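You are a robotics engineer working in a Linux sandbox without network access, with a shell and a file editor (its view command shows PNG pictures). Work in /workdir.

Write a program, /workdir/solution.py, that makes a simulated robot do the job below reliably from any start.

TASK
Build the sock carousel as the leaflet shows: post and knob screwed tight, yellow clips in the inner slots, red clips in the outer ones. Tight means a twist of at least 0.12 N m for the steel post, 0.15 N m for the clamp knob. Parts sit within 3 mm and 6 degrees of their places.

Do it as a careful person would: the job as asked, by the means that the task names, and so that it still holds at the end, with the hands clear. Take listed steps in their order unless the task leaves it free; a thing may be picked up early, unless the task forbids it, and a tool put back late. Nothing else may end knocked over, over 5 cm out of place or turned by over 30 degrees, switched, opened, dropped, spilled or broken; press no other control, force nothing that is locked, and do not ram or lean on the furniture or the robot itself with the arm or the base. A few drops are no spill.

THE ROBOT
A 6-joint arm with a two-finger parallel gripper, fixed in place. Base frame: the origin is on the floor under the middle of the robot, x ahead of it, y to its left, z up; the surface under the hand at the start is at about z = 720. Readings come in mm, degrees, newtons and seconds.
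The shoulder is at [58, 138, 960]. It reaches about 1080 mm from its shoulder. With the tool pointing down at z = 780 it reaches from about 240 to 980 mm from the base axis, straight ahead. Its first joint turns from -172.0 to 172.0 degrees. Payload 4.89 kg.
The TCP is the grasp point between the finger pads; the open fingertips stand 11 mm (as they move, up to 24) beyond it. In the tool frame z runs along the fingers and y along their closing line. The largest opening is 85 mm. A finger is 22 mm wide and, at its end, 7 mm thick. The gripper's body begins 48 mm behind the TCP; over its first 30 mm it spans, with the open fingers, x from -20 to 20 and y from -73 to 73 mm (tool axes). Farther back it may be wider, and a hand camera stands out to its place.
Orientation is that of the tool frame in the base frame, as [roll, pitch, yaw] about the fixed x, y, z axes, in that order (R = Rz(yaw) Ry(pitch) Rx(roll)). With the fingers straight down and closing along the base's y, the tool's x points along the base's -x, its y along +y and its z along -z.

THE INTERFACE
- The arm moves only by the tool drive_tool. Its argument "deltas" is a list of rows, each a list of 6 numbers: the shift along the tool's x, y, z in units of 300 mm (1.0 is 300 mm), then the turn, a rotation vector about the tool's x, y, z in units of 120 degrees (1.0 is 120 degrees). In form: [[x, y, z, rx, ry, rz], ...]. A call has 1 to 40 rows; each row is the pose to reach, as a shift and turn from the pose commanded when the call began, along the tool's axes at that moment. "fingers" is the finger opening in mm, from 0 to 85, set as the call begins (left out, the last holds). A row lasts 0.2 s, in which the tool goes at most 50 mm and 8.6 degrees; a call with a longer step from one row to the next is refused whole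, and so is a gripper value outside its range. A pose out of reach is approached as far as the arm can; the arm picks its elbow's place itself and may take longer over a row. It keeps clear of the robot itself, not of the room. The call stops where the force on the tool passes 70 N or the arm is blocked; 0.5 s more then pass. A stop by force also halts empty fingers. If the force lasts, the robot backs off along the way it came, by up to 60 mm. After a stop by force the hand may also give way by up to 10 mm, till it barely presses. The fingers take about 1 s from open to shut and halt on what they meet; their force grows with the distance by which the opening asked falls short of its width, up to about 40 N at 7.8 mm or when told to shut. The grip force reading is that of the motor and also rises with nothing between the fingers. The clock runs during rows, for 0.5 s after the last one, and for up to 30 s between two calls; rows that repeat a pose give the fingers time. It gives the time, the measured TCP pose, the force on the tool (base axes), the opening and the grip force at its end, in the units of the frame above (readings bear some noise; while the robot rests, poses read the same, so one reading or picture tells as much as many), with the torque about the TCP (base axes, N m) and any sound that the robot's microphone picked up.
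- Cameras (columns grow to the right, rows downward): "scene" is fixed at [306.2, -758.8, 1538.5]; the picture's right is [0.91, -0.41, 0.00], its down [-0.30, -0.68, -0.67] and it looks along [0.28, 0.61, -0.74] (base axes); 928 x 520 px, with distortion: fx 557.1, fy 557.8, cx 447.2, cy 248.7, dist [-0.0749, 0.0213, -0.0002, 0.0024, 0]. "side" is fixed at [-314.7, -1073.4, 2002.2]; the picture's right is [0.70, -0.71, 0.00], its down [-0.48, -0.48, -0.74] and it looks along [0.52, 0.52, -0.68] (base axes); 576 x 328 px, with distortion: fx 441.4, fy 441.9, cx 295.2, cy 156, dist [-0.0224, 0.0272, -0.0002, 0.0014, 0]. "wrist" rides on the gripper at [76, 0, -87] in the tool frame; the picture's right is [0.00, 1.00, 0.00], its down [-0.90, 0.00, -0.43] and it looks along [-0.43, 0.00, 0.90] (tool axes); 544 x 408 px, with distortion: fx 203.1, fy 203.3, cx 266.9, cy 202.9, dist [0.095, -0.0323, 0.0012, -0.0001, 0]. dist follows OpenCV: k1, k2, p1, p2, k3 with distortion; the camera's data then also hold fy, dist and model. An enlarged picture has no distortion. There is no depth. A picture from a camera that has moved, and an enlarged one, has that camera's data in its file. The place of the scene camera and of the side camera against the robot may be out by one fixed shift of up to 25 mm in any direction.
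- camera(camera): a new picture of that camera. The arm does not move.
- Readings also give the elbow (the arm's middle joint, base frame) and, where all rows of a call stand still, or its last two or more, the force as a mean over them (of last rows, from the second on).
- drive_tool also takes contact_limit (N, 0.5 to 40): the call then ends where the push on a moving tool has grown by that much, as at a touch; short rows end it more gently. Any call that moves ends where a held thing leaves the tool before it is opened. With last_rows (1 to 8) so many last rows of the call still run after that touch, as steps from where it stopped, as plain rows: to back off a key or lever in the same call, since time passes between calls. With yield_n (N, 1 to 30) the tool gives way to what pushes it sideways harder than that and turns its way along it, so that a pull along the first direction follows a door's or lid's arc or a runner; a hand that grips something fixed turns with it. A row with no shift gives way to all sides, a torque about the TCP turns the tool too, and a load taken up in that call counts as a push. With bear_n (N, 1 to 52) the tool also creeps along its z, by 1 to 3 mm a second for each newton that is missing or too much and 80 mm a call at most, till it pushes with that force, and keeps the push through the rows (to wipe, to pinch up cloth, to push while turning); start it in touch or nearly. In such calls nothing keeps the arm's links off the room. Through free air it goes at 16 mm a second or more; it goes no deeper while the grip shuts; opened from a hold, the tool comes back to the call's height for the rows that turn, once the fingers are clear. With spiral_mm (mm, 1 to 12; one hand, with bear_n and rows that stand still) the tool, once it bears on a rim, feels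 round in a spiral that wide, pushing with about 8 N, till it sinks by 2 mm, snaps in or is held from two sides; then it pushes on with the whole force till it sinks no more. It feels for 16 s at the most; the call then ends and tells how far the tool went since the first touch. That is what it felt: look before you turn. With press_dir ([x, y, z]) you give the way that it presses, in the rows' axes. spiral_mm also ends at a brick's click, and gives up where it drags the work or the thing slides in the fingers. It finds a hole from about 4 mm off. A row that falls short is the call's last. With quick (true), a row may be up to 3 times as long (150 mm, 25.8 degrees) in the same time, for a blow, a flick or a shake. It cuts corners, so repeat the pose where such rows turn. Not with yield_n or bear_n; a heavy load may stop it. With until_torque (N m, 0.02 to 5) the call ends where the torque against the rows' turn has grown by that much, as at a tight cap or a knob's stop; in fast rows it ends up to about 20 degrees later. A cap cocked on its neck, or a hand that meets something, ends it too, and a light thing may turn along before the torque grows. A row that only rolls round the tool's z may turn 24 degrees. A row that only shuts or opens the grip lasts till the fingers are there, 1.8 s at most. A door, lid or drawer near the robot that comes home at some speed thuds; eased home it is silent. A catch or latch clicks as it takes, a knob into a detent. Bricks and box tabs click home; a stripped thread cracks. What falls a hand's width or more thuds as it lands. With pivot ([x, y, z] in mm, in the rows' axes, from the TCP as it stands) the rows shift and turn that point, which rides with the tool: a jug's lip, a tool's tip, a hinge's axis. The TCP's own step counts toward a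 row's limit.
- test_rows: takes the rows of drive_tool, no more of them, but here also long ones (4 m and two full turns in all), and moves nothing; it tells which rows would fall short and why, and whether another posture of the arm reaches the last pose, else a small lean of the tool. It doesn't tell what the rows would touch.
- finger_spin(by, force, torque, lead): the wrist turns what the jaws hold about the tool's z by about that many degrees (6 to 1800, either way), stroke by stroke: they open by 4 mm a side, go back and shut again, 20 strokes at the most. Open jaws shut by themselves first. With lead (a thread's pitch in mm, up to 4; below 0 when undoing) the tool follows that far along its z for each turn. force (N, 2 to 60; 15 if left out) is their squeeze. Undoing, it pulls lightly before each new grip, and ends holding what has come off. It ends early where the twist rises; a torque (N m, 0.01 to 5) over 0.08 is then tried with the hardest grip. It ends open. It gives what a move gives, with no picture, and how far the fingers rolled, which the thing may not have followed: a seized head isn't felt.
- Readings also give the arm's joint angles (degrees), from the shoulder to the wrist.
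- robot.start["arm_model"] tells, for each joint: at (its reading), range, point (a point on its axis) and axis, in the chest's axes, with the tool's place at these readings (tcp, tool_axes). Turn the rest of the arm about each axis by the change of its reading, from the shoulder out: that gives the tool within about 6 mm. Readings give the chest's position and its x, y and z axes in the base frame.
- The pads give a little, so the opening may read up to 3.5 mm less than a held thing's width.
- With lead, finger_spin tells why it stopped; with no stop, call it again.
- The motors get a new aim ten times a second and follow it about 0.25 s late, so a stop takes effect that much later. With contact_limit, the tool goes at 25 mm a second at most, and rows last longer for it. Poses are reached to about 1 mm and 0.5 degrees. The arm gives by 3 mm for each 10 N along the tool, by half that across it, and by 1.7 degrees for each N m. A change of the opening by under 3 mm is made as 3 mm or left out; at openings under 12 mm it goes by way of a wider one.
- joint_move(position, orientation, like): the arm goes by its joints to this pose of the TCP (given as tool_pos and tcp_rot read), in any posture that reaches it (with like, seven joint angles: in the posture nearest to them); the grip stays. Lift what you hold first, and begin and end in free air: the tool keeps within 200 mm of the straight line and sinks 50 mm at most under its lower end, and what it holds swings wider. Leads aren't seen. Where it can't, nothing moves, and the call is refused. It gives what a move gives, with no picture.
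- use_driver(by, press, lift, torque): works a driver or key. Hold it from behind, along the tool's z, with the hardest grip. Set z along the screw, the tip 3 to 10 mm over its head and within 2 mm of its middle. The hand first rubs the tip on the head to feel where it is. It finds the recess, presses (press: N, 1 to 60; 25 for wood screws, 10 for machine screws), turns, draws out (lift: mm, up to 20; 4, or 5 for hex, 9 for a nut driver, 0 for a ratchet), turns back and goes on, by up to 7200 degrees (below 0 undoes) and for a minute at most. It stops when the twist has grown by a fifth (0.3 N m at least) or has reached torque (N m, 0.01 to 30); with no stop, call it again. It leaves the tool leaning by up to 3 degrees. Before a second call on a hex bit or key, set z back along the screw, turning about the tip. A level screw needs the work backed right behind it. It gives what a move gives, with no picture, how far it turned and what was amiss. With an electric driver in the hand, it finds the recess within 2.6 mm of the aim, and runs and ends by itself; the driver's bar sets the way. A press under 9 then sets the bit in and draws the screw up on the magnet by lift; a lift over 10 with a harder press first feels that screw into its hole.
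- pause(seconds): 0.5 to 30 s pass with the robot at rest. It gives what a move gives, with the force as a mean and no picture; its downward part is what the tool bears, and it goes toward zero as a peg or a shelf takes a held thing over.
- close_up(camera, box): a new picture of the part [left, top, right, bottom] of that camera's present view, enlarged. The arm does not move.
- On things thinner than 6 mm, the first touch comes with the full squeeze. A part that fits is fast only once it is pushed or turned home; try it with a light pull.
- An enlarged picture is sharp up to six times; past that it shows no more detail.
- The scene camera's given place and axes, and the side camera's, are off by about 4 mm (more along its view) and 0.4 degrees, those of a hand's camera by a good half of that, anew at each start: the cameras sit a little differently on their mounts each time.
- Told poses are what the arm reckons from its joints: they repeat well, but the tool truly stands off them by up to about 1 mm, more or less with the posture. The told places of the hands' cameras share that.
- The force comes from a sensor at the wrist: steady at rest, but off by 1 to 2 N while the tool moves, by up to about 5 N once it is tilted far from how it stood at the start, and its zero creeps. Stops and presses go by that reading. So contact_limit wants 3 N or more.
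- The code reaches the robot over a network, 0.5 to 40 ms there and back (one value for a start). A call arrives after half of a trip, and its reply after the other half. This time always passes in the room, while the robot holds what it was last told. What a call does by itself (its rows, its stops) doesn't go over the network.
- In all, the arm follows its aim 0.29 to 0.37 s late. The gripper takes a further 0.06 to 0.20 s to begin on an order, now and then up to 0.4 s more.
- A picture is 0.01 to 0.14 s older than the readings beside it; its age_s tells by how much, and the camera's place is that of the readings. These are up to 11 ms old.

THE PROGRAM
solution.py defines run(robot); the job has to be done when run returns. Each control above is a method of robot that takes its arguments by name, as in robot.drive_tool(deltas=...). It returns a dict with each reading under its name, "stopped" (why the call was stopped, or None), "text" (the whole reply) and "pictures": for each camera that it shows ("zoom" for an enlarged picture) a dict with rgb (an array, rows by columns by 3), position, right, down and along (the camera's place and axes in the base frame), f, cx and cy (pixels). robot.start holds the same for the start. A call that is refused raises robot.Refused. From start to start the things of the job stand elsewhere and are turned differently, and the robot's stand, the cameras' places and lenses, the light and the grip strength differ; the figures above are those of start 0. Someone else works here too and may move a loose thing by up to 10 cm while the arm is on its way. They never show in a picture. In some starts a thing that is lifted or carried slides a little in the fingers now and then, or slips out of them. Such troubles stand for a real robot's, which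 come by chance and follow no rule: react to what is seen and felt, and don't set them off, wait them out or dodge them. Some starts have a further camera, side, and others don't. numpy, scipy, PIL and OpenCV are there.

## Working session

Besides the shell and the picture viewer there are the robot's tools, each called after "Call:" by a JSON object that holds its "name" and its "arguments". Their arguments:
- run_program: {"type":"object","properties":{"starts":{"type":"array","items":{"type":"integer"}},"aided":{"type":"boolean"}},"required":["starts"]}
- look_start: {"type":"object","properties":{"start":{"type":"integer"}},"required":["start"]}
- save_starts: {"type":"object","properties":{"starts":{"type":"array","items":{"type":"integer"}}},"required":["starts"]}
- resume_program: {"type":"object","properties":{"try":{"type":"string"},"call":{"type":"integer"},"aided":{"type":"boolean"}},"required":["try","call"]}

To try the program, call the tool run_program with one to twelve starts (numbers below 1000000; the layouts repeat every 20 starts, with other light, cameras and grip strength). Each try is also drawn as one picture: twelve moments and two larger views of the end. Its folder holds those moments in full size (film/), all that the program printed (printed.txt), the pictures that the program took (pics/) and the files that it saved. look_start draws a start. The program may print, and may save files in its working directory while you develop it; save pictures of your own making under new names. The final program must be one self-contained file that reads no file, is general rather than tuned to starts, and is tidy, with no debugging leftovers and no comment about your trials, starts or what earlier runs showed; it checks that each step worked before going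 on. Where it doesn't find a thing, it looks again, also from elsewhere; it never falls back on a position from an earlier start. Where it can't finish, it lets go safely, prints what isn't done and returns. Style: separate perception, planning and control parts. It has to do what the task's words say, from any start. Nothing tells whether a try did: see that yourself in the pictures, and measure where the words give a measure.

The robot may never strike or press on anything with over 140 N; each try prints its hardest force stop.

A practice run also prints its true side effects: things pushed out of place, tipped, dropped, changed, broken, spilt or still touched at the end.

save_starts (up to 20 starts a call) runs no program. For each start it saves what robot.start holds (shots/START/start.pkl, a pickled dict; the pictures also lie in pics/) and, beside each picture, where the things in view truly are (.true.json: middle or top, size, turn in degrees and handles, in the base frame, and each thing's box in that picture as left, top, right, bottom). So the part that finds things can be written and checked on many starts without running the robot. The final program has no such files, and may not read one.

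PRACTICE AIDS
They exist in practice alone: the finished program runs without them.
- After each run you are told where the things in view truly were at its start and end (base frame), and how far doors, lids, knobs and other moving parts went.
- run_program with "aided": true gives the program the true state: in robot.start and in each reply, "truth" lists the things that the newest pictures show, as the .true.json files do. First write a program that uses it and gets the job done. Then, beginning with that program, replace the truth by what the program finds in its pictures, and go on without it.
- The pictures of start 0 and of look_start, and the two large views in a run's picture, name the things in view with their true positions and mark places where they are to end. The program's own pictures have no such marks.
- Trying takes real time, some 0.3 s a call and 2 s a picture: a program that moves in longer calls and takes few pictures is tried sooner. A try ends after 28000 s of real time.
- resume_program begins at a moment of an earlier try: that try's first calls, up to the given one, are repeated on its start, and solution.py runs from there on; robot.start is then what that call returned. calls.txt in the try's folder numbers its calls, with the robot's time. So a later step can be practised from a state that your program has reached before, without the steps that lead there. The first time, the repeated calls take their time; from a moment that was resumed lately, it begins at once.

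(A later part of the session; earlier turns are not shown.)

```bash
cd /workdir && sed -n 1,290p src/d_planning.py
```

```text
# ======================================================================================
# Planning
# ======================================================================================
HOVER = 70.0        # how far the hand stands back from a grip while it looks
LIFT = 55.0         # how far a thing is raised once it is gripped
ROOM = 20.0         # clearance kept on the way
SAG = 10.0          # further clearance for a load, which may slide down


class Reach:
    """The arm's kinematics, with the elbow up and the wrist as it starts."""
    ROLL_LIMIT = 166.0

    def __init__(self, start):
        model = start["arm_model"]
        chest = Pose(start["chest position"], np.transpose(start["chest axes"]))
        points, axes = chest(model["point"]), np.array(model["axis"]) @ chest.R.T
        self.base = points[0]
        self.sides = (points - self.base) @ axes[1]
        flat = points - np.outer(self.sides, axes[1])
        self.upper, self.fore = np.linalg.norm(flat[3] - flat[1]), np.linalg.norm(flat[4] - flat[3])
        self.wrist = abs((points[6] - points[5]) @ axes[5])
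        self.hand = (chest(model["tcp"]) - points[5]) @ axes[6]

    def posture(self, p, R):
        """The wrist's two corners, the arm's plane, its span and the last joint's angle, for many poses at once."""
        wrist = p - self.hand * R[..., 2]
        out = wrist - self.base
        swing = np.arctan2(out[..., 1], out[..., 0]) - np.arcsin(
            np.minimum(self.sides[5] / np.hypot(out[..., 0], out[..., 1]), 1))
        across = np.stack([-np.sin(swing), np.cos(swing), 0 * swing], -1)
        back = np.cross(across, R[..., 2])
        bend = np.linalg.norm(back, axis=-1)
        corner = wrist + self.wrist * back / np.maximum(bend, 1e-6)[..., None]
        span = np.linalg.norm(corner - self.sides[5] * across - self.base, axis=-1)
        roll = np.degrees(np.arctan2(-(back * R[..., 1]).sum(-1), (back * R[..., 0]).sum(-1)))
        return Posture(wrist, corner, across, bend, span, roll)

    def strain(self, p, R):
        """0 for an easy pose, more towards the arm's limits, and inf beyond them."""
        posture, longest = self.posture(p, R), self.upper + self.fore - 10
        able = (posture.span < longest) & (posture.span > 230) & (posture.bend > 0.45)
        effort = 3 * ramp(posture.span, longest - 50, longest) + 2 * ramp(posture.bend, 0.8, 0.45)
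        effort = effort + 2 * ramp(abs(posture.roll), 130, self.ROLL_LIMIT) + (posture.roll / 150) ** 2
        return np.where(able & (abs(posture.roll) < self.ROLL_LIMIT), effort, np.inf)

    def reaches(self, tool, spare=0.0):
        posture = self.posture(tool.p, tool.R)
        return 220 < posture.span < self.upper + self.fore - 4 - spare and posture.bend > 0.4

    def roll(self, tool):
        return float(self.posture(tool.p, tool.R).roll)

    def rolled(self, tool, roll):
        """The same place and direction of the tool, with the last joint at this angle."""
        return tool @ upright((0, 0, 0), roll - self.roll(tool))

    def links(self, tool):
        """The arm's links, each as two ends and a radius."""
        wrist, corner, across, _, span, _ = self.posture(tool.p, tool.R)
        end = corner - (self.sides[5] - self.sides[4]) * across
        line = unit(end - self.sides[4] * across - self.base)
        along = min((self.upper ** 2 - self.fore ** 2 + span ** 2) / (2 * span), self.upper)
        elbow = self.base + along * line + np.sqrt(self.upper ** 2 - along ** 2) * np.cross(line, across)
        return [(tool(-175 * Z), wrist - 15 * tool.R[:, 2], 45), (wrist, corner, 48), (corner, end - 12 * across, 50),
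                (end, elbow + self.sides[3] * across, 48),
                (elbow + self.sides[1] * across, self.base + self.sides[1] * across, 62)]

    def sweep(self, start, goal):
        """Closely spaced poses from one to another, round the base, with the last joint turning evenly."""
        rolls = self.roll(start), self.roll(goal)
        a, b = start.p - self.base, goal.p - self.base
        count = int(max(np.linalg.norm(b - a) / 14, abs(rolls[1] - rolls[0]) / 2.5,
                        angle_between(start.R[:, 2], goal.R[:, 2]) / 2.5)) + 1
        poses = []
        for share in np.linspace(0, 1, count + 1)[1:]:
            def between(first, last):
                return first + share * (last - first)

            radius, turn = between(np.hypot(*a[:2]), np.hypot(*b[:2])), between(bearing(a), bearing(b))
            along = between(rotation((turn - bearing(a)) * Z) @ start.R[:, 2],
                            rotation((turn - bearing(b)) * Z) @ goal.R[:, 2])
            tool = Pose(self.base + radius * heading(turn) + between(a[2], b[2]) * Z,
                        axes_from(along, heading(turn + 90)))
            poses.append(self.rolled(tool, between(*rolls)))
        return poses


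Posture = collections.namedtuple("Posture", "wrist corner across bend span roll")
Grip = collections.namedtuple("Grip", "tool width dislike fits", defaults=[True])
Grip.__doc__ = """The tool's pose in a part's frame, the part's width there, what speaks against this grip, and
whether it leaves free what goes into the joint."""
Route = collections.namedtuple("Route", "cost grip opening goal final")


def pinches(shape, width, face, spots, leans, depths, turns=(0,), frame=Pose(), sides=(1,), dislike=0.0):
    """Grips that close along the frame's y on a face (a rectangle in its x and z).

    The fingers come from above, leaning about y, and reach a depth beyond each spot (x, z).
    """
    tip, face = finger_tip(width), rectangle(*face).astype(np.float32)
    pad = np.insert(rectangle(-11, 11, tip - 36, tip), 1, 0, axis=1)
    boxes = np.vstack([finger_boxes(width + 1.5), BODY_BOXES + [[-3.0], [3.0]]])
    found = []
    for (x, z), lean, depth, side in itertools.product(spots, leans, depths, sides):
        along = rotation(lean * Y) @ -Z
        tool = Pose(np.array([x, 0, z]) + along * (depth - tip), axes_from(along, side * Y))
        area = cv2.intersectConvexConvex(pad.dot(tool.R.T)[:, ::2].astype(np.float32) + tool.p[::2].astype(np.float32),
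                                         face)[0]
        if area > 25 and box_distance((frame @ tool).inv()(shape.cloud), boxes) > 0:
            found.append((frame @ tool, area))
    most = max((area for _, area in found), default=0)
    return [Grip(upright((0, 0, 0), turn) @ tool, width, dislike + min(0.8 * (most / area - 1), 5))
            for tool, area in found for turn in turns]


def cover_grips(turns):
    """Grips across the cover; for a long reach, slanted ones that take it with a corner of the pads."""
    face = (-3, 3, 1, 9)
    grips = pinches(COVER, 56, face, [(0, 5), (-6, 5), (6, 5)], np.arange(-40, 41, 8), (3.2, 1.5, -0.5), turns)
    for lean in range(26, 51, 8):
        cos, sin, _ = heading(lean)
        grips += pinches(COVER, 56, face, [(1 - 11 * cos, 1.6 + 11 * sin)], [lean], [0], turns, sides=(1, -1), dislike=3)
    return grips


def arm_grips():
    leans, grips = np.arange(-180, 180, 15) + 0.0, []
    for along, side in itertools.product((33, 48, 70, 94, 128), (1, -1)):
        dislike = (along - 33) / 18 + 4 * (side < 0)
        grips += pinches(ARM, 24, (22, 141, -10, 0), [(along, -5)], np.append(leans, (5, -5, 10, -10)), (8, 3, -2, -6),
                         sides=(side,), dislike=dislike)
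        grips += pinches(ARM, 10, (22, 141, -12, 12), [(along, 0)], leans, (9, 2), sides=(side,),
                         frame=Pose(-5 * Z, rotation(90 * X)), dislike=dislike + 4)
    return grips


def clip_grips(shape):
    """Grips on the head, from above or slanted to clear both the table and the arm; on the body, just to move it."""
    grips = []
    for width, half, turn, dislike in ((18, 12.9, 0, 0), (26, 8.9, 90, 3)):
        face, frame = (2 - half, half - 2, 1, 11), upright((0, 0, 0), turn)
        grips += pinches(shape, width, face, [(0, 6)], np.arange(-40, 41, 10), (4, 0), (0, 180), frame, dislike=dislike)
        for lean, spare in itertools.product(range(40, 91, 5), (2, 3.5)):
            cos, sin, _ = heading(lean)
            grips += pinches(shape, width, face, [(half - spare - 11 * cos, 1.3 + 11 * sin)], [-lean], [0], (0, 180),
                             frame, (1, -1), dislike + 4 - spare / 2)
    for width, half, turn in ((10, 8, 0), (16, 5, 90)):
        grips += [grip._replace(fits=False) for grip in pinches(
            shape, width, (-half, half, -54, -2), [(0, -17), (0, -38)], np.arange(-180, 180, 22.5), (half - 2, 0),
            (0, 180), upright((0, 0, 0), turn), dislike=3)]
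    return grips


@functools.lru_cache(None)
def grips_of(shape):
    """All the ways to hold a shape, and what speaks against each."""
    around, every_way, slanted = np.arange(0, 360, 15), np.arange(-180, 180, 15) + 0.0, np.arange(-40, 41, 8) + 0.0
    grips = {
        FOOT: lambda: pinches(FOOT, 8, (-3, 3, 24, 36), [(0, 30)], slanted, (4.5, 1), around),
        POST: lambda: pinches(POST, 8, (-3, 3, 122, 183), [(0, 150)], every_way, (12,), around)
        + pinches(POST, 8, (-3, 3, 122, 183), [(0, 180)], (0, -10, 10), (24, 14, 5.5), around, dislike=1)
        + pinches(POST, 22, (-3, 3, 0, 120), [(0, 100)], every_way, (8, 3), around),
        HUB: lambda: pinches(HUB, 58, (-3, 3, 1, 31), [(0, 18)], every_way, (9, 4), around),
        COVER: lambda: cover_grips(around),
        KNOB: lambda: pinches(KNOB, 33, (-5, 5, 4, 17), [(0, 11)], every_way, (8, 5, 2), range(0, 360, 36))
        + pinches(KNOB, 34.5, (-5, 5, 4, 17), [(0, 11)], every_way, (5, 2), range(18, 360, 36), dislike=2),
        ARM: arm_grips,
    }.get(shape, lambda: clip_grips(shape))()
    return grips, np.array([grip.dislike for grip in grips])


class Obstacles:
    """The table and the things on it, as far as they are in the way."""
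    HAND_CORES = np.array([(0, 0, -110, 36), (0, 45, -72, 18), (0, -45, -72, 18), (50, 0, -102, 19),
                           (84, 0, -102, 19), (0, 0, -175, 45), (0, 0, -225, 45)], float)

    def __init__(self, things, level, reach):
        self.level, self.reach = level, reach
        points = np.vstack([thing.cloud for thing in things] + [[0, 0, -1000.0]])
        self.points = points[np.argsort(points[:, 2])]
        self.tree, self.heights = cKDTree(self.points), self.points[:, 2].copy()

    def over(self, height):
        return self.points[np.searchsorted(self.heights, height):]

    def clearance(self, tool, gap, load=None):
        """The room round the hand, the arm and a load (points in the tool's frame)."""
        boxes = np.vstack([finger_boxes(gap), BODY_BOXES + [[-4.0], [4.0]]])
        lowest = tool.p[2] + (boxes * tool.R[2]).min(1).sum(1).min()
        room = min(lowest - self.level, 1.5 * ROOM)
        if room < -2:
            return room
        near = self.over(lowest - room)
        near = tool.inv()(near[abs(near[:, 1] - tool.p[1]) < 200])
        near = near[((near > boxes[:, 0].min(0) - room - 2) & (near < boxes[:, 1].max(0) + room + 2)).all(1)]
        room = min(room, box_distance(near, boxes))
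        for a, b, radius in self.reach.links(tool):
            near = self.over(min(a[2], b[2]) - radius - 8 - room)[::4]
            room = min(room, segment_distance(near, a, b).min(initial=a[2] - self.level) - radius - 8)
        if load is not None:
            points = tool(load)
            room = min(room, self.tree.query(points, distance_upper_bound=2 * ROOM)[0].min() - SAG,
                       points[:, 2].min() - self.level - SAG)
        return room

    def crowd(self, tool):
        """A quick test of whether something lies well inside the hand, there or on its way up."""
        centres = tool(self.HAND_CORES[:, :3]) + np.outer((0, 60, 120), Z)[:, None]
        return (self.tree.query(centres, distance_upper_bound=45)[0] < self.HAND_CORES[:, 3]).any()

    def overhang(self, points):
        """Whether anything is in the way of points that rise."""
        high = self.over(points[:, 2].max() + 25)
        return len(high) > 0 and cKDTree(high[:, :2]).query(points[::3, :2])[0].min() < 9

    def above(self, tool, height):
        """The pose raised to a height, and drawn in as far as the arm needs."""
        raised = tool.shifted(max(height - tool.p[2], 0) * Z)
        inward = -heading(bearing(tool.p - self.reach.base))
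        for _ in range(30 if raised.p[2] > tool.p[2] else 0):
            if self.reach.reaches(raised, 15):
                break
            raised = raised.shifted(10 * inward)
        return raised

    def ascents(self, tool):
        """Ways to get high up from a tight place: a step up, one to the side, and the rest, leaning out if need be."""
        across = heading(bearing(tool.p - self.reach.base) - 90)
        sideways = [0 * X] + [far * heading(turn) for far in (45, 100, 170) for turn in range(0, 360, 45)]
        for aside, up, lean in itertools.product(sideways, (0, 35, 75), (0, 15, 30)):
            raised = tool.shifted(up * Z)
            beside = raised.shifted(aside)
            yield [tool, raised, beside, self.above(beside.turned(lean * across), self.level + 380)]

    def way(self, start, goal, gap, load=None):
        """The legs of the lowest clear way from one pose to another, or of a high one; None if there is none."""
        ends = [(end.p, self.clearance(end, gap, load) - 1.5) for end in (start, goal)]

        def legs(corners):
            return [self.reach.sweep(a, b) for a, b in zip(corners, corners[1:]) if max(a.apart(b)) > 0.01]

        def is_clear(tool, wanted):
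            needed = min([wanted] + [room + 0.2 * max(np.linalg.norm(tool.p - p) - 70, 0) for p, room in ends])
            return self.reach.reaches(tool) and self.clearance(tool, gap, load) >= needed

        def first_clear(ways, wanted):
            return next((corners for corners in ways
                         if all(is_clear(tool, wanted) for leg in legs(corners) for tool in leg[::-2])), None)

        heights = np.arange(min(start.p[2], goal.p[2], self.level + 479), self.level + 480, 35)
        for wanted in (ROOM, 10, 4):
            plain = ([start, self.above(start, height), self.above(goal, height), goal] for height in heights)
            if corners := first_clear(plain, wanted):
                return legs(corners)
        for wanted in (10, 4):
            up, down = (first_clear(self.ascents(end), wanted) for end in (start, goal))
            if up and down and first_clear([[up[-1], down[-1]]], wanted):
                return legs(up + down[::-1])
        return None


def awkwardness(reach, p, R, rise):
    """The cost of many tool poses, from which the tool must also rise and draw back."""
    lean = np.degrees(np.arccos(np.clip(-R[:, 2, 2], -1, 1)))
    glance = np.degrees(np.arccos(np.clip(-R[:, 2] @ HAND_CAMERA.R[:, 2], -1, 1)))
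    cost = (lean / 22) ** 2 + (R[:, 2, 1] / 0.25) ** 2 + (np.maximum(glance - 50, 0) / 15) ** 2
    strain = np.max([reach.strain(p + shift, R) for shift in (0, max(rise + 40, LIFT) * Z, -HOVER * R[..., 2])], axis=0)
    return np.where(lean < 95, cost + strain, np.inf)


class Stance:
    """What it costs to hold a shape by each of its grips while it stands at one of some poses.

    rise is how far it must be lifted to come free.
    """

    def __init__(self, shape, poses, obstacles, rise=0):
        self.shape, self.grips, self.poses, self.obstacles = shape, grips_of(shape)[0], poses, obstacles
        own_p, own_R = np.array([grip.tool.p for grip in self.grips]), np.array([grip.tool.R for grip in self.grips])
        self.bound = np.column_stack([awkwardness(obstacles.reach, pose(own_p), pose.R @ own_R, rise)
                                      for pose in poses])
        self.known = {}

    def check(self, number, pose):
        """The cost of the tightness round one grip, and the opening that suits it."""
        tool, width, room = pose @ self.grips[number].tool, self.grips[number].width, self.obstacles.clearance
        hover = tool @ Pose(-HOVER * Z)
```

```bash
cd /workdir && sed -n 291,560p src/d_planning.py; cat src/e_control.py
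```

```text
        if self.obstacles.crowd(tool) or self.obstacles.crowd(hover) or (shut := room(tool, width)) < 1:
            return np.inf, None
        overhead = min(room(end.shifted(rise * Z), width + 8) for end in (tool, hover) for rise in (45, 90, 135))
        for opening, cost in ((width + 14, 0), (width + 8, 1)) if overhead > 6 else ():
            opened = min(room(tool @ Pose(-back * Z), opening) for back in (0, 20, 45, HOVER))
            if opened >= 1:
                return cost + 2 * ramp(min(shut + 3, opened), 9, 1) + 2 * ramp(overhead, ROOM, 6), opening
        return np.inf, None

    def best(self, number):
        """The cost, opening and pose that are best for one grip."""
        if number not in self.known:
            best = np.inf, None, None
            for column in np.argsort(self.bound[number])[:8]:
                if self.bound[number, column] + 0.5 >= best[0]:
                    break
                cost, opening = self.check(number, self.poses[column])
                if self.bound[number, column] + cost < best[0]:
                    best = self.bound[number, column] + cost, opening, self.poses[column]
            self.known[number] = best
        return self.known[number]

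    def is_open(self, ceiling=np.inf):
        """Whether there is any grip that costs less than a ceiling."""
        dislike = grips_of(self.shape)[1]
        bound = self.bound.min(1) + dislike
        return any(self.best(number)[0] + dislike[number] < ceiling
                   for number in np.argsort(bound)[:1500] if bound[number] < ceiling)


def transfer(source, target, dislike, ceiling=np.inf, final=True):
    """The cheapest grip that works in two stances."""
    bound = dislike + source.bound.min(1) + target.bound.min(1)
    best, passed = Route(ceiling, None, None, None, final), 0
    for number in np.argsort(bound)[:1500]:
        if bound[number] + 0.5 >= best.cost or passed > 25:
            break
        cost, opening, _ = source.best(number)
        if cost + dislike[number] + target.bound[number].min() < best.cost:
            more, _, goal = target.best(number)
            passed += more < np.inf
            if dislike[number] + cost + more < best.cost:
                best = Route(dislike[number] + cost + more, source.grips[number], opening, goal, final)
    return best


class World:
    """Everything that is known about the table, and the plans that follow from it."""
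    REGRIP_COST = 9.0

    def __init__(self, reach):
        self.reach, self.level, self.table, self.things = reach, TABLE_HEIGHT, None, []
        self.shunned, self.doubted = [], []

    def all(self, shape, fitted=None):
        return [thing for thing in self.things if thing.shape is shape and fitted in (None, thing.fitted)]

    def carousel(self):
        return [thing for thing in self.things if thing.fitted]

    def loose(self):
        return [thing for thing in self.things if thing.shape in PARTS and not thing.fitted]

    def move_carousel(self, motion):
        for thing in self.carousel():
            thing.pose = motion @ thing.pose

    def settle(self, thing, pose):
        """Takes a new measure of a fitted part, and moves along what must have gone with it."""
        shift = (pose(thing.shape.centre) - thing.middle) * (1, 1, 0)
        if thing.shape is not ARM and np.linalg.norm(shift) > 1.5:
            self.move_carousel(Pose(shift))
        motion = pose @ thing.pose.inv()
        carried = {HUB: (ARM,), ARM: CLIP_SLOTS}.get(thing.shape, ())
        for other in [other for other in self.carousel() if other.shape in carried
                      and (thing.shape is HUB or np.linalg.norm((other.middle - thing.middle)[:2]) < 60)]:
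            other.pose = motion @ other.pose
        thing.pose = pose

    def obstacles(self, *without):
        return Obstacles([thing for thing in self.things if thing not in without], self.level, self.reach)

    def dislike(self, shape):
        """The grips' own costs, and more for those near one that has failed."""
        grips, dislike = grips_of(shape)
        for failed in (grip for other, grip in self.shunned if other is shape):
            dislike = dislike + [4.0 * (np.trace(grip.tool.R.T @ failed.tool.R) > 2.9) for grip in grips]
        return dislike

    def route(self, thing, goals, rise, anyhow=False):
        """How to take a thing to one of its goals or to a place where it can be gripped anew.

        With anyhow, it may be drawn out from under something, and a place need not lead on to a goal at once.
        """
        shape, obstacles, dislike = thing.shape, self.obstacles(thing), self.dislike(thing.shape)
        if obstacles.overhang(thing.cloud) and not anyhow:
            return None
        source, target = Stance(shape, [thing.pose], obstacles), Stance(shape, goals, obstacles, rise)
        for_fitting = dislike + [0 if grip.fits else np.inf for grip in source.grips]
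        best = transfer(source, target, for_fitting)
        total = best.cost
        if total > self.REGRIP_COST + 6 and source.is_open():
            for rank, rest in enumerate(LAYOVERS[shape]):
                for pose in self.layovers(thing, shape.resting(rotation(rest)), 30 if any(rest) else 360):
                    ceiling = total - self.REGRIP_COST
                    layover = Stance(shape, [pose], obstacles)
                    onward = transfer(layover, target, for_fitting, ceiling)
                    later = onward.cost if onward.grip else 60 + 20 * rank if anyhow else np.inf
                    first = transfer(source, layover, 0.4 * dislike, ceiling - later, False) if later < ceiling else None
                    if first and first.grip:
                        best, total = first, first.cost + later + self.REGRIP_COST
        return best if best.grip else None

    def ground(self, without, margin):
        """Spots on the table at least a margin from its edges, and how far each is from the things on it."""
        spots = np.mgrid[300:900:15, -600:600:15].reshape(2, -1).T.astype(float)
        spots = spots[[cv2.pointPolygonTest(self.table, tuple(spot), True) > margin for spot in spots]]
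        flat = np.vstack([thing.cloud[::2, :2] for thing in self.things if thing not in without])
        return np.insert(spots, 2, self.level, axis=1), cKDTree(flat).query(spots)[0]

    def layovers(self, thing, rest, step=30):
        """Poses in free places of the table in which a thing can be left for a moment."""
        spots, room = self.ground([thing], thing.shape.radius + 25)
        room = np.minimum(room, np.linalg.norm(spots - self.all(FOOT)[0].pose.p, axis=1) - CAROUSEL_RADIUS)
        radius = np.hypot(*spots[:, :2].T)
        worth = np.minimum(room, 150) - 0.4 * np.maximum(abs(radius - 640) - 90, 0)
        worth -= 0.03 * np.linalg.norm(spots - thing.middle, axis=1)
        span, poses = np.linalg.norm(rest(thing.shape.corners)[:, :2], axis=1).max(), []
        for _ in range(2):
            best = worth.argmax()
            worth[np.linalg.norm(spots - spots[best], axis=1) < 150] = -np.inf
            poses += [upright(spots[best], yaw) @ rest for yaw in range(0, 360, step) if span + 8 < room[best]]
        return poses

    def is_overshadowed(self, thing):
        """Whether a loose thing would be hard to get at once the arms are on."""
        others = [other for other in self.things if other is not thing]
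        obstacles = Obstacles(others + [Thing(CROWN, self.all(FOOT)[0].pose)], self.level, self.reach)
        return obstacles.overhang(thing.cloud) or not Stance(thing.shape, [thing.pose], obstacles).is_open(7)

    def fitting(self, poses, in_hand, width, rise):
        """Of some poses for the thing in hand, the one that suits its grip best; None if none does."""
        obstacles, best = self.obstacles(), (np.inf, None)
        for pose in poses:
            tool = pose @ in_hand.inv()
            cost = float(awkwardness(self.reach, tool.p[None], tool.R[None], rise)[0])
            if cost < best[0] and min(obstacles.clearance(tool @ Pose(-back * Z), width + 8)
                                      for back in (0, 25, HOVER)) > -1:
                best = cost, pose
        return best[1]

    def spare_pose(self, thing, in_hand, width):
        """Where the thing in hand can be set down as it is held; None if nowhere."""
        shape = thing.shape
        rests = [shape.resting(rotation(rest)) for rest in LAYOVERS[shape]] + shape.rests
        poses = (self.fitting(self.layovers(thing, rest), in_hand, width, 0) for rest in rests)
        return next((pose for pose in poses if pose is not None), None)

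    def waiting_pose(self, tool, aside, marks, shape, in_hand, gap):
        """A pose near a given one from which the camera sees some marks past the fingers and their load, or None."""
        obstacles, load = self.obstacles(), in_hand(shape.cloud[::3])
        away = upright((0, 0, 0), bearing(marks.mean(0) - tool(HAND_CAMERA.p)))
        best = 0.05, None
        for farther, sideways, up in ((0, 0, 0), (25, 0, 5), (0, 35, 5), (0, -35, 5), (25, 45, 25), (25, -45, 25),
                                      (-90, 0, 15), (-50, 75, 25), (-50, -75, 25), (0, 110, 40), (0, -110, 40)):
            pose = tool.shifted(away((aside + farther, sideways, up)))
            local = pose.inv()(marks)
            seen = HAND_CAMERA.inv()(local)
            hidden = behind_hand(local, gap) | Thing(shape, in_hand).hides(HAND_CAMERA.p, local)
            share = ((abs(seen[:, :2]) < seen[:, 2:] * (1.0, 0.8)).all(1) & ~hidden).mean()
            if share > best[0] + 0.1 and self.reach.reaches(pose, 4) and obstacles.clearance(pose, gap, load) > 4 - SAG:
                best = share, pose
            if best[0] > 0.7 - 0.006 * np.hypot(farther, sideways):
                break
        return best[1]

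    def hindrance(self, spots, wanted):
        """How much the carousel would hinder the job at each spot; only the wanted things can't wait for a move."""
        radius = np.hypot(*spots[:, :2].T)
        cost, later = (np.maximum(radius - 770, 0) / 35) ** 2 + (np.maximum(520 - radius, 0) / 35) ** 2, 0
        for thing in self.loose():
            nearness = ramp(np.linalg.norm((spots - thing.middle)[:, :2], axis=1), 260, 160) ** 2
            cost = cost + nearness * (12 if thing in wanted else 1.0 * (thing.shape is ARM))
            later = later + nearness * 4 * (thing.shape not in (POST, HUB, ARM))
        for thing in self.all(LEAFLET):
            high = thing.cloud[thing.cloud[:, 2] > self.level + 115, :2]
            cost = cost + 20 * ramp(cKDTree(high).query(spots[:, :2])[0], 260, 160) ** 2
        return cost + np.minimum(later, 4)

    def better_site(self, wanted):
        """A place that is worth carrying the carousel to, and how high to lift it on the way; None if none is."""
        here = self.all(FOOT)[0].pose.p
        spots, room = self.ground(self.carousel(), 90)
        far = np.linalg.norm(spots - here, axis=1)
        cost = self.hindrance(spots, wanted) + 2.5 + far / 120 + 1.5 * ramp(room, 110, 82)
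        cost[(room < 82) | (far < 35)] = np.inf
        low = self.obstacles(*self.carousel()).points[::3]
        best = self.hindrance(here[None], wanted)[0], None
        for number in np.argsort(cost)[:300]:
            under = low[segment_distance(low * (1, 1, 0), here * (1, 1, 0), spots[number] * (1, 1, 0)) < 78]
            over = max(under[:, 2].max(initial=0) - self.level, 0)
            if over < 45 and cost[number] + 8 * bool(over) < best[0]:
                best = cost[number] + 8 * bool(over), (spots[number], over)
        return best[1]

    def crest(self):
        """The uppermost of the screwed parts."""
        return (self.all(KNOB, fitted=True) or self.all(POST, fitted=True) or self.all(FOOT))[0]

    def handle(self):
        """The part by which the carousel is carried; the jaws hold the wide cover better than the knob on it."""
        return self.all(COVER, fitted=True)[0] if self.crest().shape is KNOB else self.crest()

    def carrying_route(self, site):
        handle = self.handle()
        goal = handle.pose.shifted((site - self.all(FOOT)[0].pose.p) * (1, 1, 0))
        route = transfer(Stance(handle.shape, [handle.pose], self.obstacles(handle)),
                         Stance(handle.shape, [goal], self.obstacles(*self.carousel())), self.dislike(handle.shape))
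        return route if route.grip else None

    def ground_under(self, thing):
        """The height of the table or, for a thing that lies up on them, of the arms."""
        return self.level + COVER_SEAT * (thing.middle[2] > self.level + HUB_SEAT)

    def blockers(self, thing, eye):
        """The things that may stand between an eye and a thing."""
        return [other for other in self.things if other is not thing and other.shape is not LEAFLET and
                segment_distance(other.middle[None], eye, thing.middle)[0] < other.shape.radius + thing.shape.radius]

    def side_step(self, tool, gap):
        """A pose beside the given one with a free way to it, or None."""
        obstacles = self.obstacles()
        for side in (95, -95, 55, -55):
            way = [tool @ Pose(share * np.array([0, side, -25])) for share in (0.35, 0.7, 1)]
            if all(self.reach.reaches(pose, 4) and obstacles.clearance(pose, gap) > 8 for pose in way):
                return way[-1]
        return None

    def viewpoint(self, point, distance, now, gap, yaws=None, leans=(0, -20, 20, -40), load=None):
        """A pose near the present one from which the hand camera sees a point, or None."""
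        obstacles, ray = self.obstacles(), unit((-0.3, 0, 1))
        facing = bearing(-now.R[:, 0])
        yaws = facing + np.array([0, 30, -30, 60, -60, 100, -100, 140, -140, 180]) if yaws is None else yaws
        for farther, lean, yaw in itertools.product((0, 60, 140), leans, yaws):
            R = pointing_down(yaw) @ rotation(lean * Y)
            tool = Pose(point - R @ (HAND_CAMERA.p + (distance + farther) * ray), R)
            if self.reach.strain(tool.p, R) < np.inf and obstacles.clearance(tool, gap, load) > 15:
                return tool
        return None


LAYOVERS = {POST: [(0, 0, 0)], HUB: [(0, 0, 0), ON_SIDE, OVER], ARM: [(0, 10.4, 0), (0, -90, 0)], COVER: [(0, 0, 0)],
            KNOB: [(0, 0, 0), ON_SIDE, OVER], YELLOW_CLIP: CLIP_RESTS, RED_CLIP: CLIP_RESTS}


# ======================================================================================
# Control
# ======================================================================================
class Trouble(Exception):
    """Something did not go as planned, and the table has to be looked over again."""


class Hand:
    """Moves the tool, works the fingers and takes pictures."""
    ROW_SHIFT, ROW_TURN, ROW_ROLL, MOST_ROWS = 46.0, 8.2, 23.0, 40

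    def __init__(self, robot, lens):
        self.robot, self.lens = robot, lens
        self.read(robot.start)
        self.camera = robot.start["pictures"]["wrist"]

    def read(self, reply):
        self.tool = Pose(reply["tool_pos"], Rotation.from_euler("xyz", reply["tcp_rot"], degrees=True).as_matrix())
        self.gap, self.force, self.torque = reply["finger_gap"], np.array(reply["ft_force"]), np.array(reply["torque"])
        self.stopped = reply["stopped"]

    def send(self, rows, **options):
        """Rows of shifts in mm and turns in degrees; tells whether they all ran."""
        deltas = (np.array(rows, float) / (300, 300, 300, 120, 120, 120)).tolist()
        try:
            self.read(self.robot.drive_tool(deltas=deltas, **options))
        except self.robot.Refused as refusal:
            raise Trouble(f"a move was refused ({refusal})") from None
        return not self.stopped

    def follow(self, poses, **options):
        """One row for each pose, in as many calls as it takes."""
        while poses:
            steps, poses = [self.tool.inv() @ pose for pose in poses[:self.MOST_ROWS]], poses[self.MOST_ROWS:]
            if not self.send([np.concatenate([step.p, rotation_vector(step.R)]) for step in steps], **options):
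                return False
        return True

    def along(self, legs, pace=1.0, **options):
        """Follows closely spaced poses in rows as long as is allowed, and eases into the last."""
        poses, last = [], self.tool
        for leg in legs:
            for pose, following in zip(leg, leg[1:] + [None]):
                if following is None or max(np.divide(last.apart(following), (self.ROW_SHIFT, self.ROW_TURN))) > pace:
                    poses.append(pose)
                    last = pose
        if not poses:
            return True
        return self.follow(poses[:-1] + [([self.tool] + poses)[-2].towards(last, 0.75), last, last], **options)

    def line(self, goal, step, start=None):
        start = start or self.tool
        count = int(max(np.divide(start.apart(goal), (step, 6.0)))) + 1
        return [start.towards(goal, share) for share in np.linspace(0, 1, count + 1)[1:]]

    def move(self, *goals, step=30.0, **options):
        """Straight to each goal in turn; tells whether nothing stopped it."""
        poses = []
        for goal in goals:
            poses += self.line(goal, step, poses[-1] if poses else None)
        return self.follow(poses + poses[-1:], **options)

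    def set_fingers(self, opening):
        self.send([np.zeros(6)], fingers=float(np.clip(opening, 0, 85)))
        return self.gap

    def roll(self, angle, advance=0.0, step=ROW_ROLL, **options):
        """Turns about the tool's z while going along it; tells whether nothing stopped it."""
        count = int(np.ceil(abs(angle) / step))
        return self.send(np.outer(np.arange(1, count + 1) / count, (0, 0, advance, 0, 0, angle)), **options)

    def feel_in(self, direction, width, force):
        """Presses along a direction and feels round for a hole."""
        self.send(np.zeros((2, 6)), bear_n=force, spiral_mm=width, press_dir=(self.tool.R.T @ direction).tolist())

    def wide_view(self):
        height, width = self.camera["rgb"].shape[:2]
        return self.view_box(self.camera["cx"], 0.285 * height, 0.285 * width)

    def view(self, points, margin=12.0):
        """An enlarged picture that takes in the points and a margin round them."""
        height, width = self.camera["rgb"].shape[:2]
        seen = (self.tool @ HAND_CAMERA).inv()(points)
        depth = np.maximum(seen[:, 2:], 30)
        rays = np.clip(seen[:, :2] / depth, -1.5, 1.5)
        square = np.minimum((rays ** 2).sum(1, keepdims=True), 2)
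        bulge = 1 + self.camera["dist"][0] * square + self.camera["dist"][1] * square ** 2
        pixels = rays * bulge * self.camera["f"] + (self.camera["cx"], self.camera["cy"])
        spare = margin * self.camera["f"] / depth
        low = np.clip((pixels - spare).min(0), 0, (width, height))
        high = np.clip((pixels + spare).max(0), 0, (width, height))
        return self.view_box(*(low + high) / 2, max((high - low) * (1, width / height)) / 2)

    def view_box(self, column, row, half_width):
        size = np.array(self.camera["rgb"].shape[1::-1])
        half = np.clip(half_width / size[0], 1 / 10, 1 / 2.2) * size
        middle = np.clip((column, row), half, size - half)
        corners = np.concatenate([middle - half, middle + half]).astype(int).tolist()
        return View(self.robot.close_up(camera="wrist", box=corners)["pictures"]["zoom"], self.lens, self.tool, self.gap)


class Mover:
    """Takes the hand, and what it holds, round the things on the table."""

    def __init__(self, hand, world):
        self.hand, self.world = hand, world
        self.held = self.grip = self.in_hand = None

    @property
    def held_pose(self):
        return self.hand.tool @ self.in_hand

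    @property
    def load(self):
        return self.in_hand(self.held.shape.cloud[::3]) if self.held else None

    def travel(self, goal, opening=None):
        options = {} if opening is None or self.held else {"fingers": float(opening)}
        legs = self.world.obstacles().way(self.hand.tool, goal, max([self.hand.gap, *options.values()]), self.load)
        if legs is None:
            raise Trouble("there is no clear way")
        self.hand.along(legs, **options)
        self.check_hold()
        if max(self.hand.tool.apart(goal)) > 6:
            raise Trouble(f"the hand did not get there ({self.hand.stopped})")

    def holds(self):
        """Whether something is in the fingers, by their opening."""
        if self.held and self.hand.stopped:
            self.hand.set_fingers(0)
        if self.held and self.hand.gap < max(self.grip.width - 5, 0.55 * self.grip.width):
            self.held = None
        return self.held is not None

    def check_hold(self):
        thing = self.held
        if thing and not self.holds():
            raise Trouble(f"the {thing.shape.name} has left the fingers")

    def take(self, thing, grip, tool):
        """Goes in from the hovering pose and shuts the fingers on a thing."""
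        self.hand.move(tool, step=10, contact_limit=6)
        if self.hand.tool.apart(tool)[0] > 3 or abs(self.hand.set_fingers(0) - grip.width) > 3:
            self.hand.set_fingers(grip.width + 12)
            self.back_off()
            self.world.shunned.append((thing.shape, grip))
            raise Trouble(f"the fingers did not get hold of the {thing.shape.name}")
        self.held, self.grip, self.in_hand = thing, grip, grip.tool.inv()

    def let_go(self):
        self.held = None
        self.hand.set_fingers(self.grip.width + 12)
        self.back_off()

    def back_off(self, distance=HOVER):
        self.hand.move(self.hand.tool @ Pose(-distance * Z))

    def withdraw(self):
        """Lowers what is still held onto what lies under it, lets go, and raises the hand."""
        if self.held:
            self.hand.move(self.hand.tool.shifted((self.world.level - self.hand.tool.p[2]) * Z), step=5, contact_limit=4)
            self.let_go()
        self.rise()

    def rise(self):
        """Feels its way up."""
        self.hand.move(self.world.obstacles().above(self.hand.tool, self.world.level + 340), step=5, contact_limit=8)

    def view_held(self):
        return self.hand.view(self.held_pose(self.held.shape.corners))

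    def view(self, points=None, margin=12.0):
        """A picture of the points, or a wide one, with the thing in hand left out."""
        view = self.hand.wide_view() if points is None else self.hand.view(points, margin)
        if self.held:
            view.screen_off(self.held.shape, self.held_pose)
        return view
```

```bash
cd /workdir && cat src/f_scout.py
```

```text
# ======================================================================================
# Looking: where the hand camera goes, and what is made of its pictures
# ======================================================================================
class Scout:
    """Keeps the world's picture of the table up to date."""
    ROUND = [(570, 0, (28, -8, -44)), (695, -8, (-58, -34, -10, 14, 38)), (830, -20, (26, 2, -22, -46))]
    OTHER_ROUND = [(790, -20, (-58, -34, -10, 14, 38)), (520, 0, (46, 10, -26, -62))]

    def __init__(self, mover):
        self.mover, self.hand, self.world = mover, mover.hand, mover.world
        self.lens = self.hand.lens

    def tour(self, arcs):
        """Wide pictures from above: each arc is a radius, a lean and the bearings of its stops."""
        views = []
        for radius, lean, turn in ((radius, lean, turn) for radius, lean, turns in arcs for turn in turns):
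            tool = Pose(radius * heading(turn) + (self.world.level + 370) * Z, pointing_down(turn) @ rotation(lean * Y))
            if self.world.obstacles().clearance(tool, 85, self.mover.load) > ROOM:
                self.mover.travel(tool, 85)
                views.append(self.mover.view())
        return views

    def first_survey(self):
        views = self.tour(self.ROUND)
        self.lens.balance(views)
        self.take_stock(views, usual=True)
        self.calibrate()
        self.world.things = [thing for thing in self.world.things if thing.shape not in PARTS]
        if not self.take_stock(views, usual=True):
            self.survey(views)
        if not self.world.all(FOOT):
            raise Trouble("the foot is not in view")

    def survey(self, views=None):
        """Looks the whole table over; if something is missing, the arms too, and the table from elsewhere."""
        views = views or self.tour(self.ROUND)
        if not self.take_stock(views) and not self.search_crown():
            self.take_stock(views + self.tour(self.OTHER_ROUND))

    def missing(self, shape, things):
        """How many of a kind are neither among some things nor in the hand."""
        return PARTS[shape] - sum(thing.shape is shape for thing in things + [self.mover.held] if thing)

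    def view_crown(self, turn):
        """A picture of all the arms from above, with the hand turned by about an angle either way."""
        middle = self.world.all(FOOT)[0].pose(COVER_SEAT * Z)
        self.look_at(middle, 310, bearing(-self.hand.tool.R[:, 0]) + turn * np.array([1, -1, 0.6, -0.6, 0]))
        return self.mover.view(middle + np.insert(circle(CAROUSEL_RADIUS, 8), 2, 0, axis=1), 0)

    def search_crown(self):
        """Looks for small parts that have come to lie on the arms; tells whether nothing is missing now."""
        world = self.world
        lost = [shape for shape in (KNOB, *CLIP_SLOTS) if self.missing(shape, world.things) > 0]
        if lost and world.all(ARM, fitted=True):
            middle = world.all(FOOT)[0].pose(COVER_SEAT * Z)
            plan = Plan([self.view_crown(turn) for turn in (0, 110)], middle[2], middle, CAROUSEL_RADIUS + 40)
            for shape in lost:
                rests = [Pose() if rest is IN_RACK else rest for rest in shape.rests]
                known = [thing for thing in world.all(shape) if thing.middle[2] > world.level + HUB_SEAT]
                seen = detect(plan, shape, rests, True, self.missing(shape, world.things), known, 0.6, world.doubted)
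                world.things += [Thing(shape, fit.pose) for fit in seen]
        return all(self.missing(shape, world.things) < 1 for shape in PARTS)

    def take_stock(self, views, usual=False):
        """Finds everything anew, in its usual attitude or in any; tells whether nothing is missing."""
        world, plan = self.world, Plan(views, self.world.level, (760, -100), 760)
        world.table = plan.table() if world.table is None else world.table
        if world.table is None:
            raise Trouble("the table is not in view")
        allowed = plan.within(world.table, 8) & (np.linalg.norm(plan.grid - world.reach.base[:2], axis=2) < 1170)
        leaflet = plan.leaflet(world.table)
        leaflets = world.all(LEAFLET) if leaflet is None else [Thing(LEAFLET, leaflet)]
        for thing in leaflets:
            allowed &= ~plan.covered([Thing(LEAFLET_SHADE, thing.pose)])
        complete = self.find_carousel(plan, allowed)
        found = world.carousel() + leaflets
        for shape, count in FIXTURES.items():
            seen = detect(plan, shape, shape.rests, allowed, count, found, 0.15, former=world.all(shape))
            found += [Thing(shape, thing.pose) for thing in (seen if len(seen) == count else world.all(shape) or seen)]
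        found += [thing for thing in world.loose() if self.is_still_there(thing, views)]
        for shape in PARTS:
            count = self.missing(shape, found)
            rests = shape.rests[:1 + (shape is ARM)] if usual else shape.rests
            seen = ([] if count < 1 else detect_post(plan, allowed, found, world.doubted, not usual) if shape is POST
                    else detect(plan, shape, rests, allowed, count, found, 0.55, world.doubted))
            found += [Thing(shape, thing.pose) for thing in seen]
            complete &= len(seen) >= count
        world.things = found
        return complete

    def is_still_there(self, thing, views):
        """Measures a loose thing again; what no view shows is taken to be where it was."""
        fit = fit_loose(thing, views_of(views, thing.look, thing.pose))
        if fit.support > 0.55:
            thing.pose = fit.pose
        return fit.support > 0.55 or fit.seen < 30

    def find_carousel(self, plan, allowed):
        """Finds the foot, moves what is built on it along, and leaves that out of the plan."""
        world = self.world
        seen = detect(plan, FOOT, FOOT.rests, allowed, 1, least=0.3)
        if seen and not world.all(FOOT):
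            world.things.append(Thing(FOOT, upright(seen[0].pose.p)))
            world.things[-1].fitted = True
        elif seen:
            self.follow_foot(seen[0], 3.0)
            self.find_turn(plan.views)
        for view, thing in itertools.product(plan.views, world.carousel()[1:]):
            view.screen_off(thing.shape, thing.pose)
        plan.maps.clear()
        return bool(seen)

    def follow_foot(self, fit, tolerance):
        """Shifts the carousel to where the foot is seen, if that is farther off than the tolerance."""
        shift = (fit.pose.p - self.world.all(FOOT)[0].pose.p) * (1, 1, 0)
        if np.linalg.norm(shift) > tolerance:
            self.world.move_carousel(Pose(shift))

    def find_turn(self, views):
        """Finds how the hub and what it carries are turned on the post; tells whether that went well."""
        hubs, arms = self.world.all(HUB, fitted=True), self.world.all(ARM, fitted=True)
        if not hubs:
            return True
        hub = hubs[0].pose
        shape = Shape("arms", "white", [(hub.inv() @ arm.pose)(solid) for arm in arms for solid in ARM.solids[:6]]
                      ) if arms else HUB
        best = None
        for turn in sorted(np.arange(-180, 180, 9) if 0 < len(arms) < 5 else np.arange(-36, 36, 9), key=abs):
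            guess = hub.turned(turn * Z)
            fit = Fit(shape, guess, views_of(views, shape, guess), (2, 2, 1, 0.5, 0.5, 8), upright(hub.p), reach=12)
            best = fit if best is None or fit.support > best.support else best
            if best.support > 0.75:
                break
        if best.support > 0.4:
            turn = Pose().turned(wrap(best.pose.yaw - hub.yaw) * Z, about=hub.p)
            self.world.move_carousel(turn)
        return best.support > 0.4

    def find_carousel_again(self):
        """Measures the carousel from above, after it has been moved or turned."""
        foot = self.world.all(FOOT)[0]
        self.look_at(foot.pose(100 * Z), 330)
        self.sight_foot(self.mover.view(foot.pose(FOOT.corners), 20), 0.0)
        if self.world.all(HUB, fitted=True) and not self.find_turn([self.mover.view()]):
            raise Trouble("the arms are not seen")

    def look_at(self, point, distance, yaws=None):
        tool = self.world.viewpoint(point, distance, self.hand.tool, self.hand.gap, yaws, load=self.mover.load)
        if tool is None:
            raise Trouble("there is no place to look from")
        self.mover.travel(tool)

    def calibrate(self):
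        """Learns how the camera sits on the hand, from views of the hub from several sides."""
        for hub in self.world.all(HUB):
            outward, views = bearing(hub.middle), []
            for yaw, lean in ((0, -22), (0, 20), (85, 0), (-95, 0)):
                tool = self.world.viewpoint(hub.middle, 175, self.hand.tool, 85, [outward + yaw], (lean, lean - 15))
                if tool is not None:
                    self.mover.travel(tool)
                    views.append(self.hand.view(hub.pose(HUB.corners), 20))
            if len(views) > 2:
                guess = hub.pose.shifted((self.world.level - hub.cloud[:, 2].min()) * Z)
                fit = Fit(HUB, guess, views, (8, 8, 2.5, 0.2, 0.2, 8), reach=6, calibrate=True)
                if min(edges.matched.mean() if len(edges.offset) else 0 for edges in fit.found) > 0.6:
                    self.lens.correction = self.lens.correction @ fit.mount
                    self.world.level += (fit.middle - guess(HUB.centre))[2]
                    return

    def view_loose(self, thing):
        view = self.mover.view(thing.marks, 10 + 0.2 * thing.look.radius)
        view.blockers = self.world.blockers(thing, view.told.p)
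        return view

    def sight(self, thing, earlier=(), must_see=True):
        """Measures a loose thing from where the hand is; if its attitude is in doubt, also from the side and by
        earlier views. Gives the new views."""
        here, views = self.hand.tool, [self.view_loose(thing)]
        fit = fit_loose(thing, views)
        if (fit.support < 0.8 or thing.shape in (ARM, KNOB)) and (aside := self.world.side_step(here, self.hand.gap)):
            self.hand.move(aside)
            views.insert(0, self.view_loose(thing))
            fit = fit_anyhow(fit, [*earlier, *views], self.world.ground_under(thing))
            self.hand.move(here)
        if fit.support > 0.55 and fit.seen > 40:
            thing.pose = fit.pose
        elif must_see or fit.seen > 100:
            self.world.things.remove(thing)
            self.world.doubted.append(thing)
            raise Trouble(f"the {thing.shape.name} is not where it was")
        return views

    def sight_all(self, things):
        """Takes a close look at those of some loose things that are not under the carousel."""
        for thing in things:
            if not self.world.obstacles(thing).overhang(thing.cloud):
                self.look_at(thing.marks.mean(0), 220)
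                self.sight(thing, must_see=False)

    def sight_in_hand(self, view=None, floor=-np.inf):
        """Measures how the thing in hand lies between the fingers, but for what is below the floor."""
        mover, view = self.mover, view or self.mover.view_held()
        fit = fit_held(mover.held.shape, mover.held_pose, view, floor)
        is_seen = fit.support > 0.5 and fit.seen > 20
        if is_seen:
            mover.in_hand = view.tool.inv() @ fit.pose
        view.screen_off(mover.held.shape, mover.held_pose)
        return is_seen

    def sight_joint(self, bearer, marks):
        """Measures the part in hand and the one it goes onto in one picture."""
        held = self.mover.held.shape
        view = self.hand.view(np.vstack([self.mover.held_pose(held.corners), marks]), 8)
        if not self.sight_in_hand(view):
            raise Trouble(f"the {held.name} is not seen in the fingers")
        slack = {HUB: (1, 1, 0.5, 1, 1, 5), ARM: (1.5, 1.5, 0.7, 0.5, 0.5, 2)}.get(bearer.shape, (3, 3, 0.5, 0.2, 0.2, 0))
        fit = self.sight_fitted(view, bearer, slack, 0.65 if bearer.shape is HUB else 0.35)
        if fit is None or bearer.shape is HUB and abs(wrap(fit.pose.yaw - bearer.pose.yaw)) > 20:
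            raise Trouble(f"the {bearer.shape.name} is not where it was")
        self.world.settle(bearer, fit.pose)

    def screen_carousel(self, view, thing):
        """Leaves out of a view whatever of the carousel stands higher than a thing."""
        for other in self.world.carousel():
            if other.top > thing.top + 5:
                view.screen_off(other.shape, other.pose, thing.top)

    def sight_foot(self, view, tolerance=1.5):
        foot = self.world.all(FOOT)[0]
        self.screen_carousel(view, foot)
        fit = Fit(FOOT, foot.pose, [view], (6, 6, 0.7, 0.2, 0.2, 0), reach=8)
        if fit.support < 0.35 or fit.seen < 40:
            raise Trouble("the foot is not where it was")
        self.follow_foot(fit, tolerance)

    def sight_crest(self):
        """Measures the carousel by its uppermost screwed part."""
        crest = self.world.crest()
        fit = self.sight_fitted(self.mover.view(crest.marks, 16), crest, (4, 4, 0.7, 0.2, 0.2, 5 * bool(crest.shape.period)))
        if fit is None:
            raise Trouble(f"the {crest.shape.name} is not where it was")
        self.world.move_carousel(Pose((fit.middle - crest.pose(fit.shape.centre)) * (1, 1, 0)))

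    def sight_fitted(self, view, thing, slack, least=0.35):
        """Measures a part of the carousel."""
        shape, floor = thing.shape, -np.inf
        if shape is POST:
            covered = self.world.all(HUB, fitted=True)
            shape, floor = POST_TOP, covered[0].pose.p[2] + 34 if covered else floor
        elif shape is ARM or shape in CLIP_SLOTS:
            floor = thing.pose.p[2] - (11 if shape is ARM else 0.5)
        self.screen_carousel(view, thing)
        measure = functools.partial(Fit, shape, views=[view], anchor=upright(thing.pose.p, thing.pose.yaw), floor=floor,
                                    rim_trust=5 if shape is HUB else 1)
        fit = measure(thing.pose, slack=slack, reach=4)
        if fit.support < least + 0.2:
            turns = np.arange(-2, 3) * shape.period / 5 if shape in (HUB, KNOB) else [0]
            fit = best_fit([fit] + [measure(thing.pose.turned(turn * Z), slack=np.multiply(slack, 2), reach=10)
                                    for turn in turns])
        return fit if fit.support > least and fit.seen > 12 else None

    def sits(self, thing, view):
        """The fit of a part that is seen in its place on the carousel, or None; an arm may droop from its peg."""
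        view.screen, is_arm = None, thing.shape is ARM
        fit = self.sight_fitted(view, thing, (2, 2, 2, 2, 2 + 2 * is_arm, 3 * bool(thing.shape.period)))
        point = thing.look.centre * (not is_arm)
        return fit if fit is not None and np.linalg.norm(fit.pose(point) - thing.pose(point)) < 5.5 else None

    def confirm(self, thing):
        """Looks at a part on the carousel, from elsewhere too if need be; gives its fit or None."""
        for turn in (None, 70, -140):
            if turn is not None:
                yaws = bearing(-self.hand.tool.R[:, 0]) + turn + np.array([0, 40, -40, 180, 140, -140])
                self.look_at(thing.marks.mean(0), 170, yaws)
            if (fit := self.sits(thing, self.hand.view(thing.marks))) is not None:
                return fit
        return None

    def inspect(self):
        """Looks the finished carousel over from above; gives the clips that are not in their places."""
        doubtful = [thing for thing in self.world.carousel() if thing.shape in CLIP_SLOTS]
        for turn in (0, 110):
            if doubtful:
                view = self.view_crown(turn)
                doubtful = [thing for thing in doubtful if self.sits(thing, view) is None]
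        return [thing for thing in doubtful if self.confirm(thing) is None]
```

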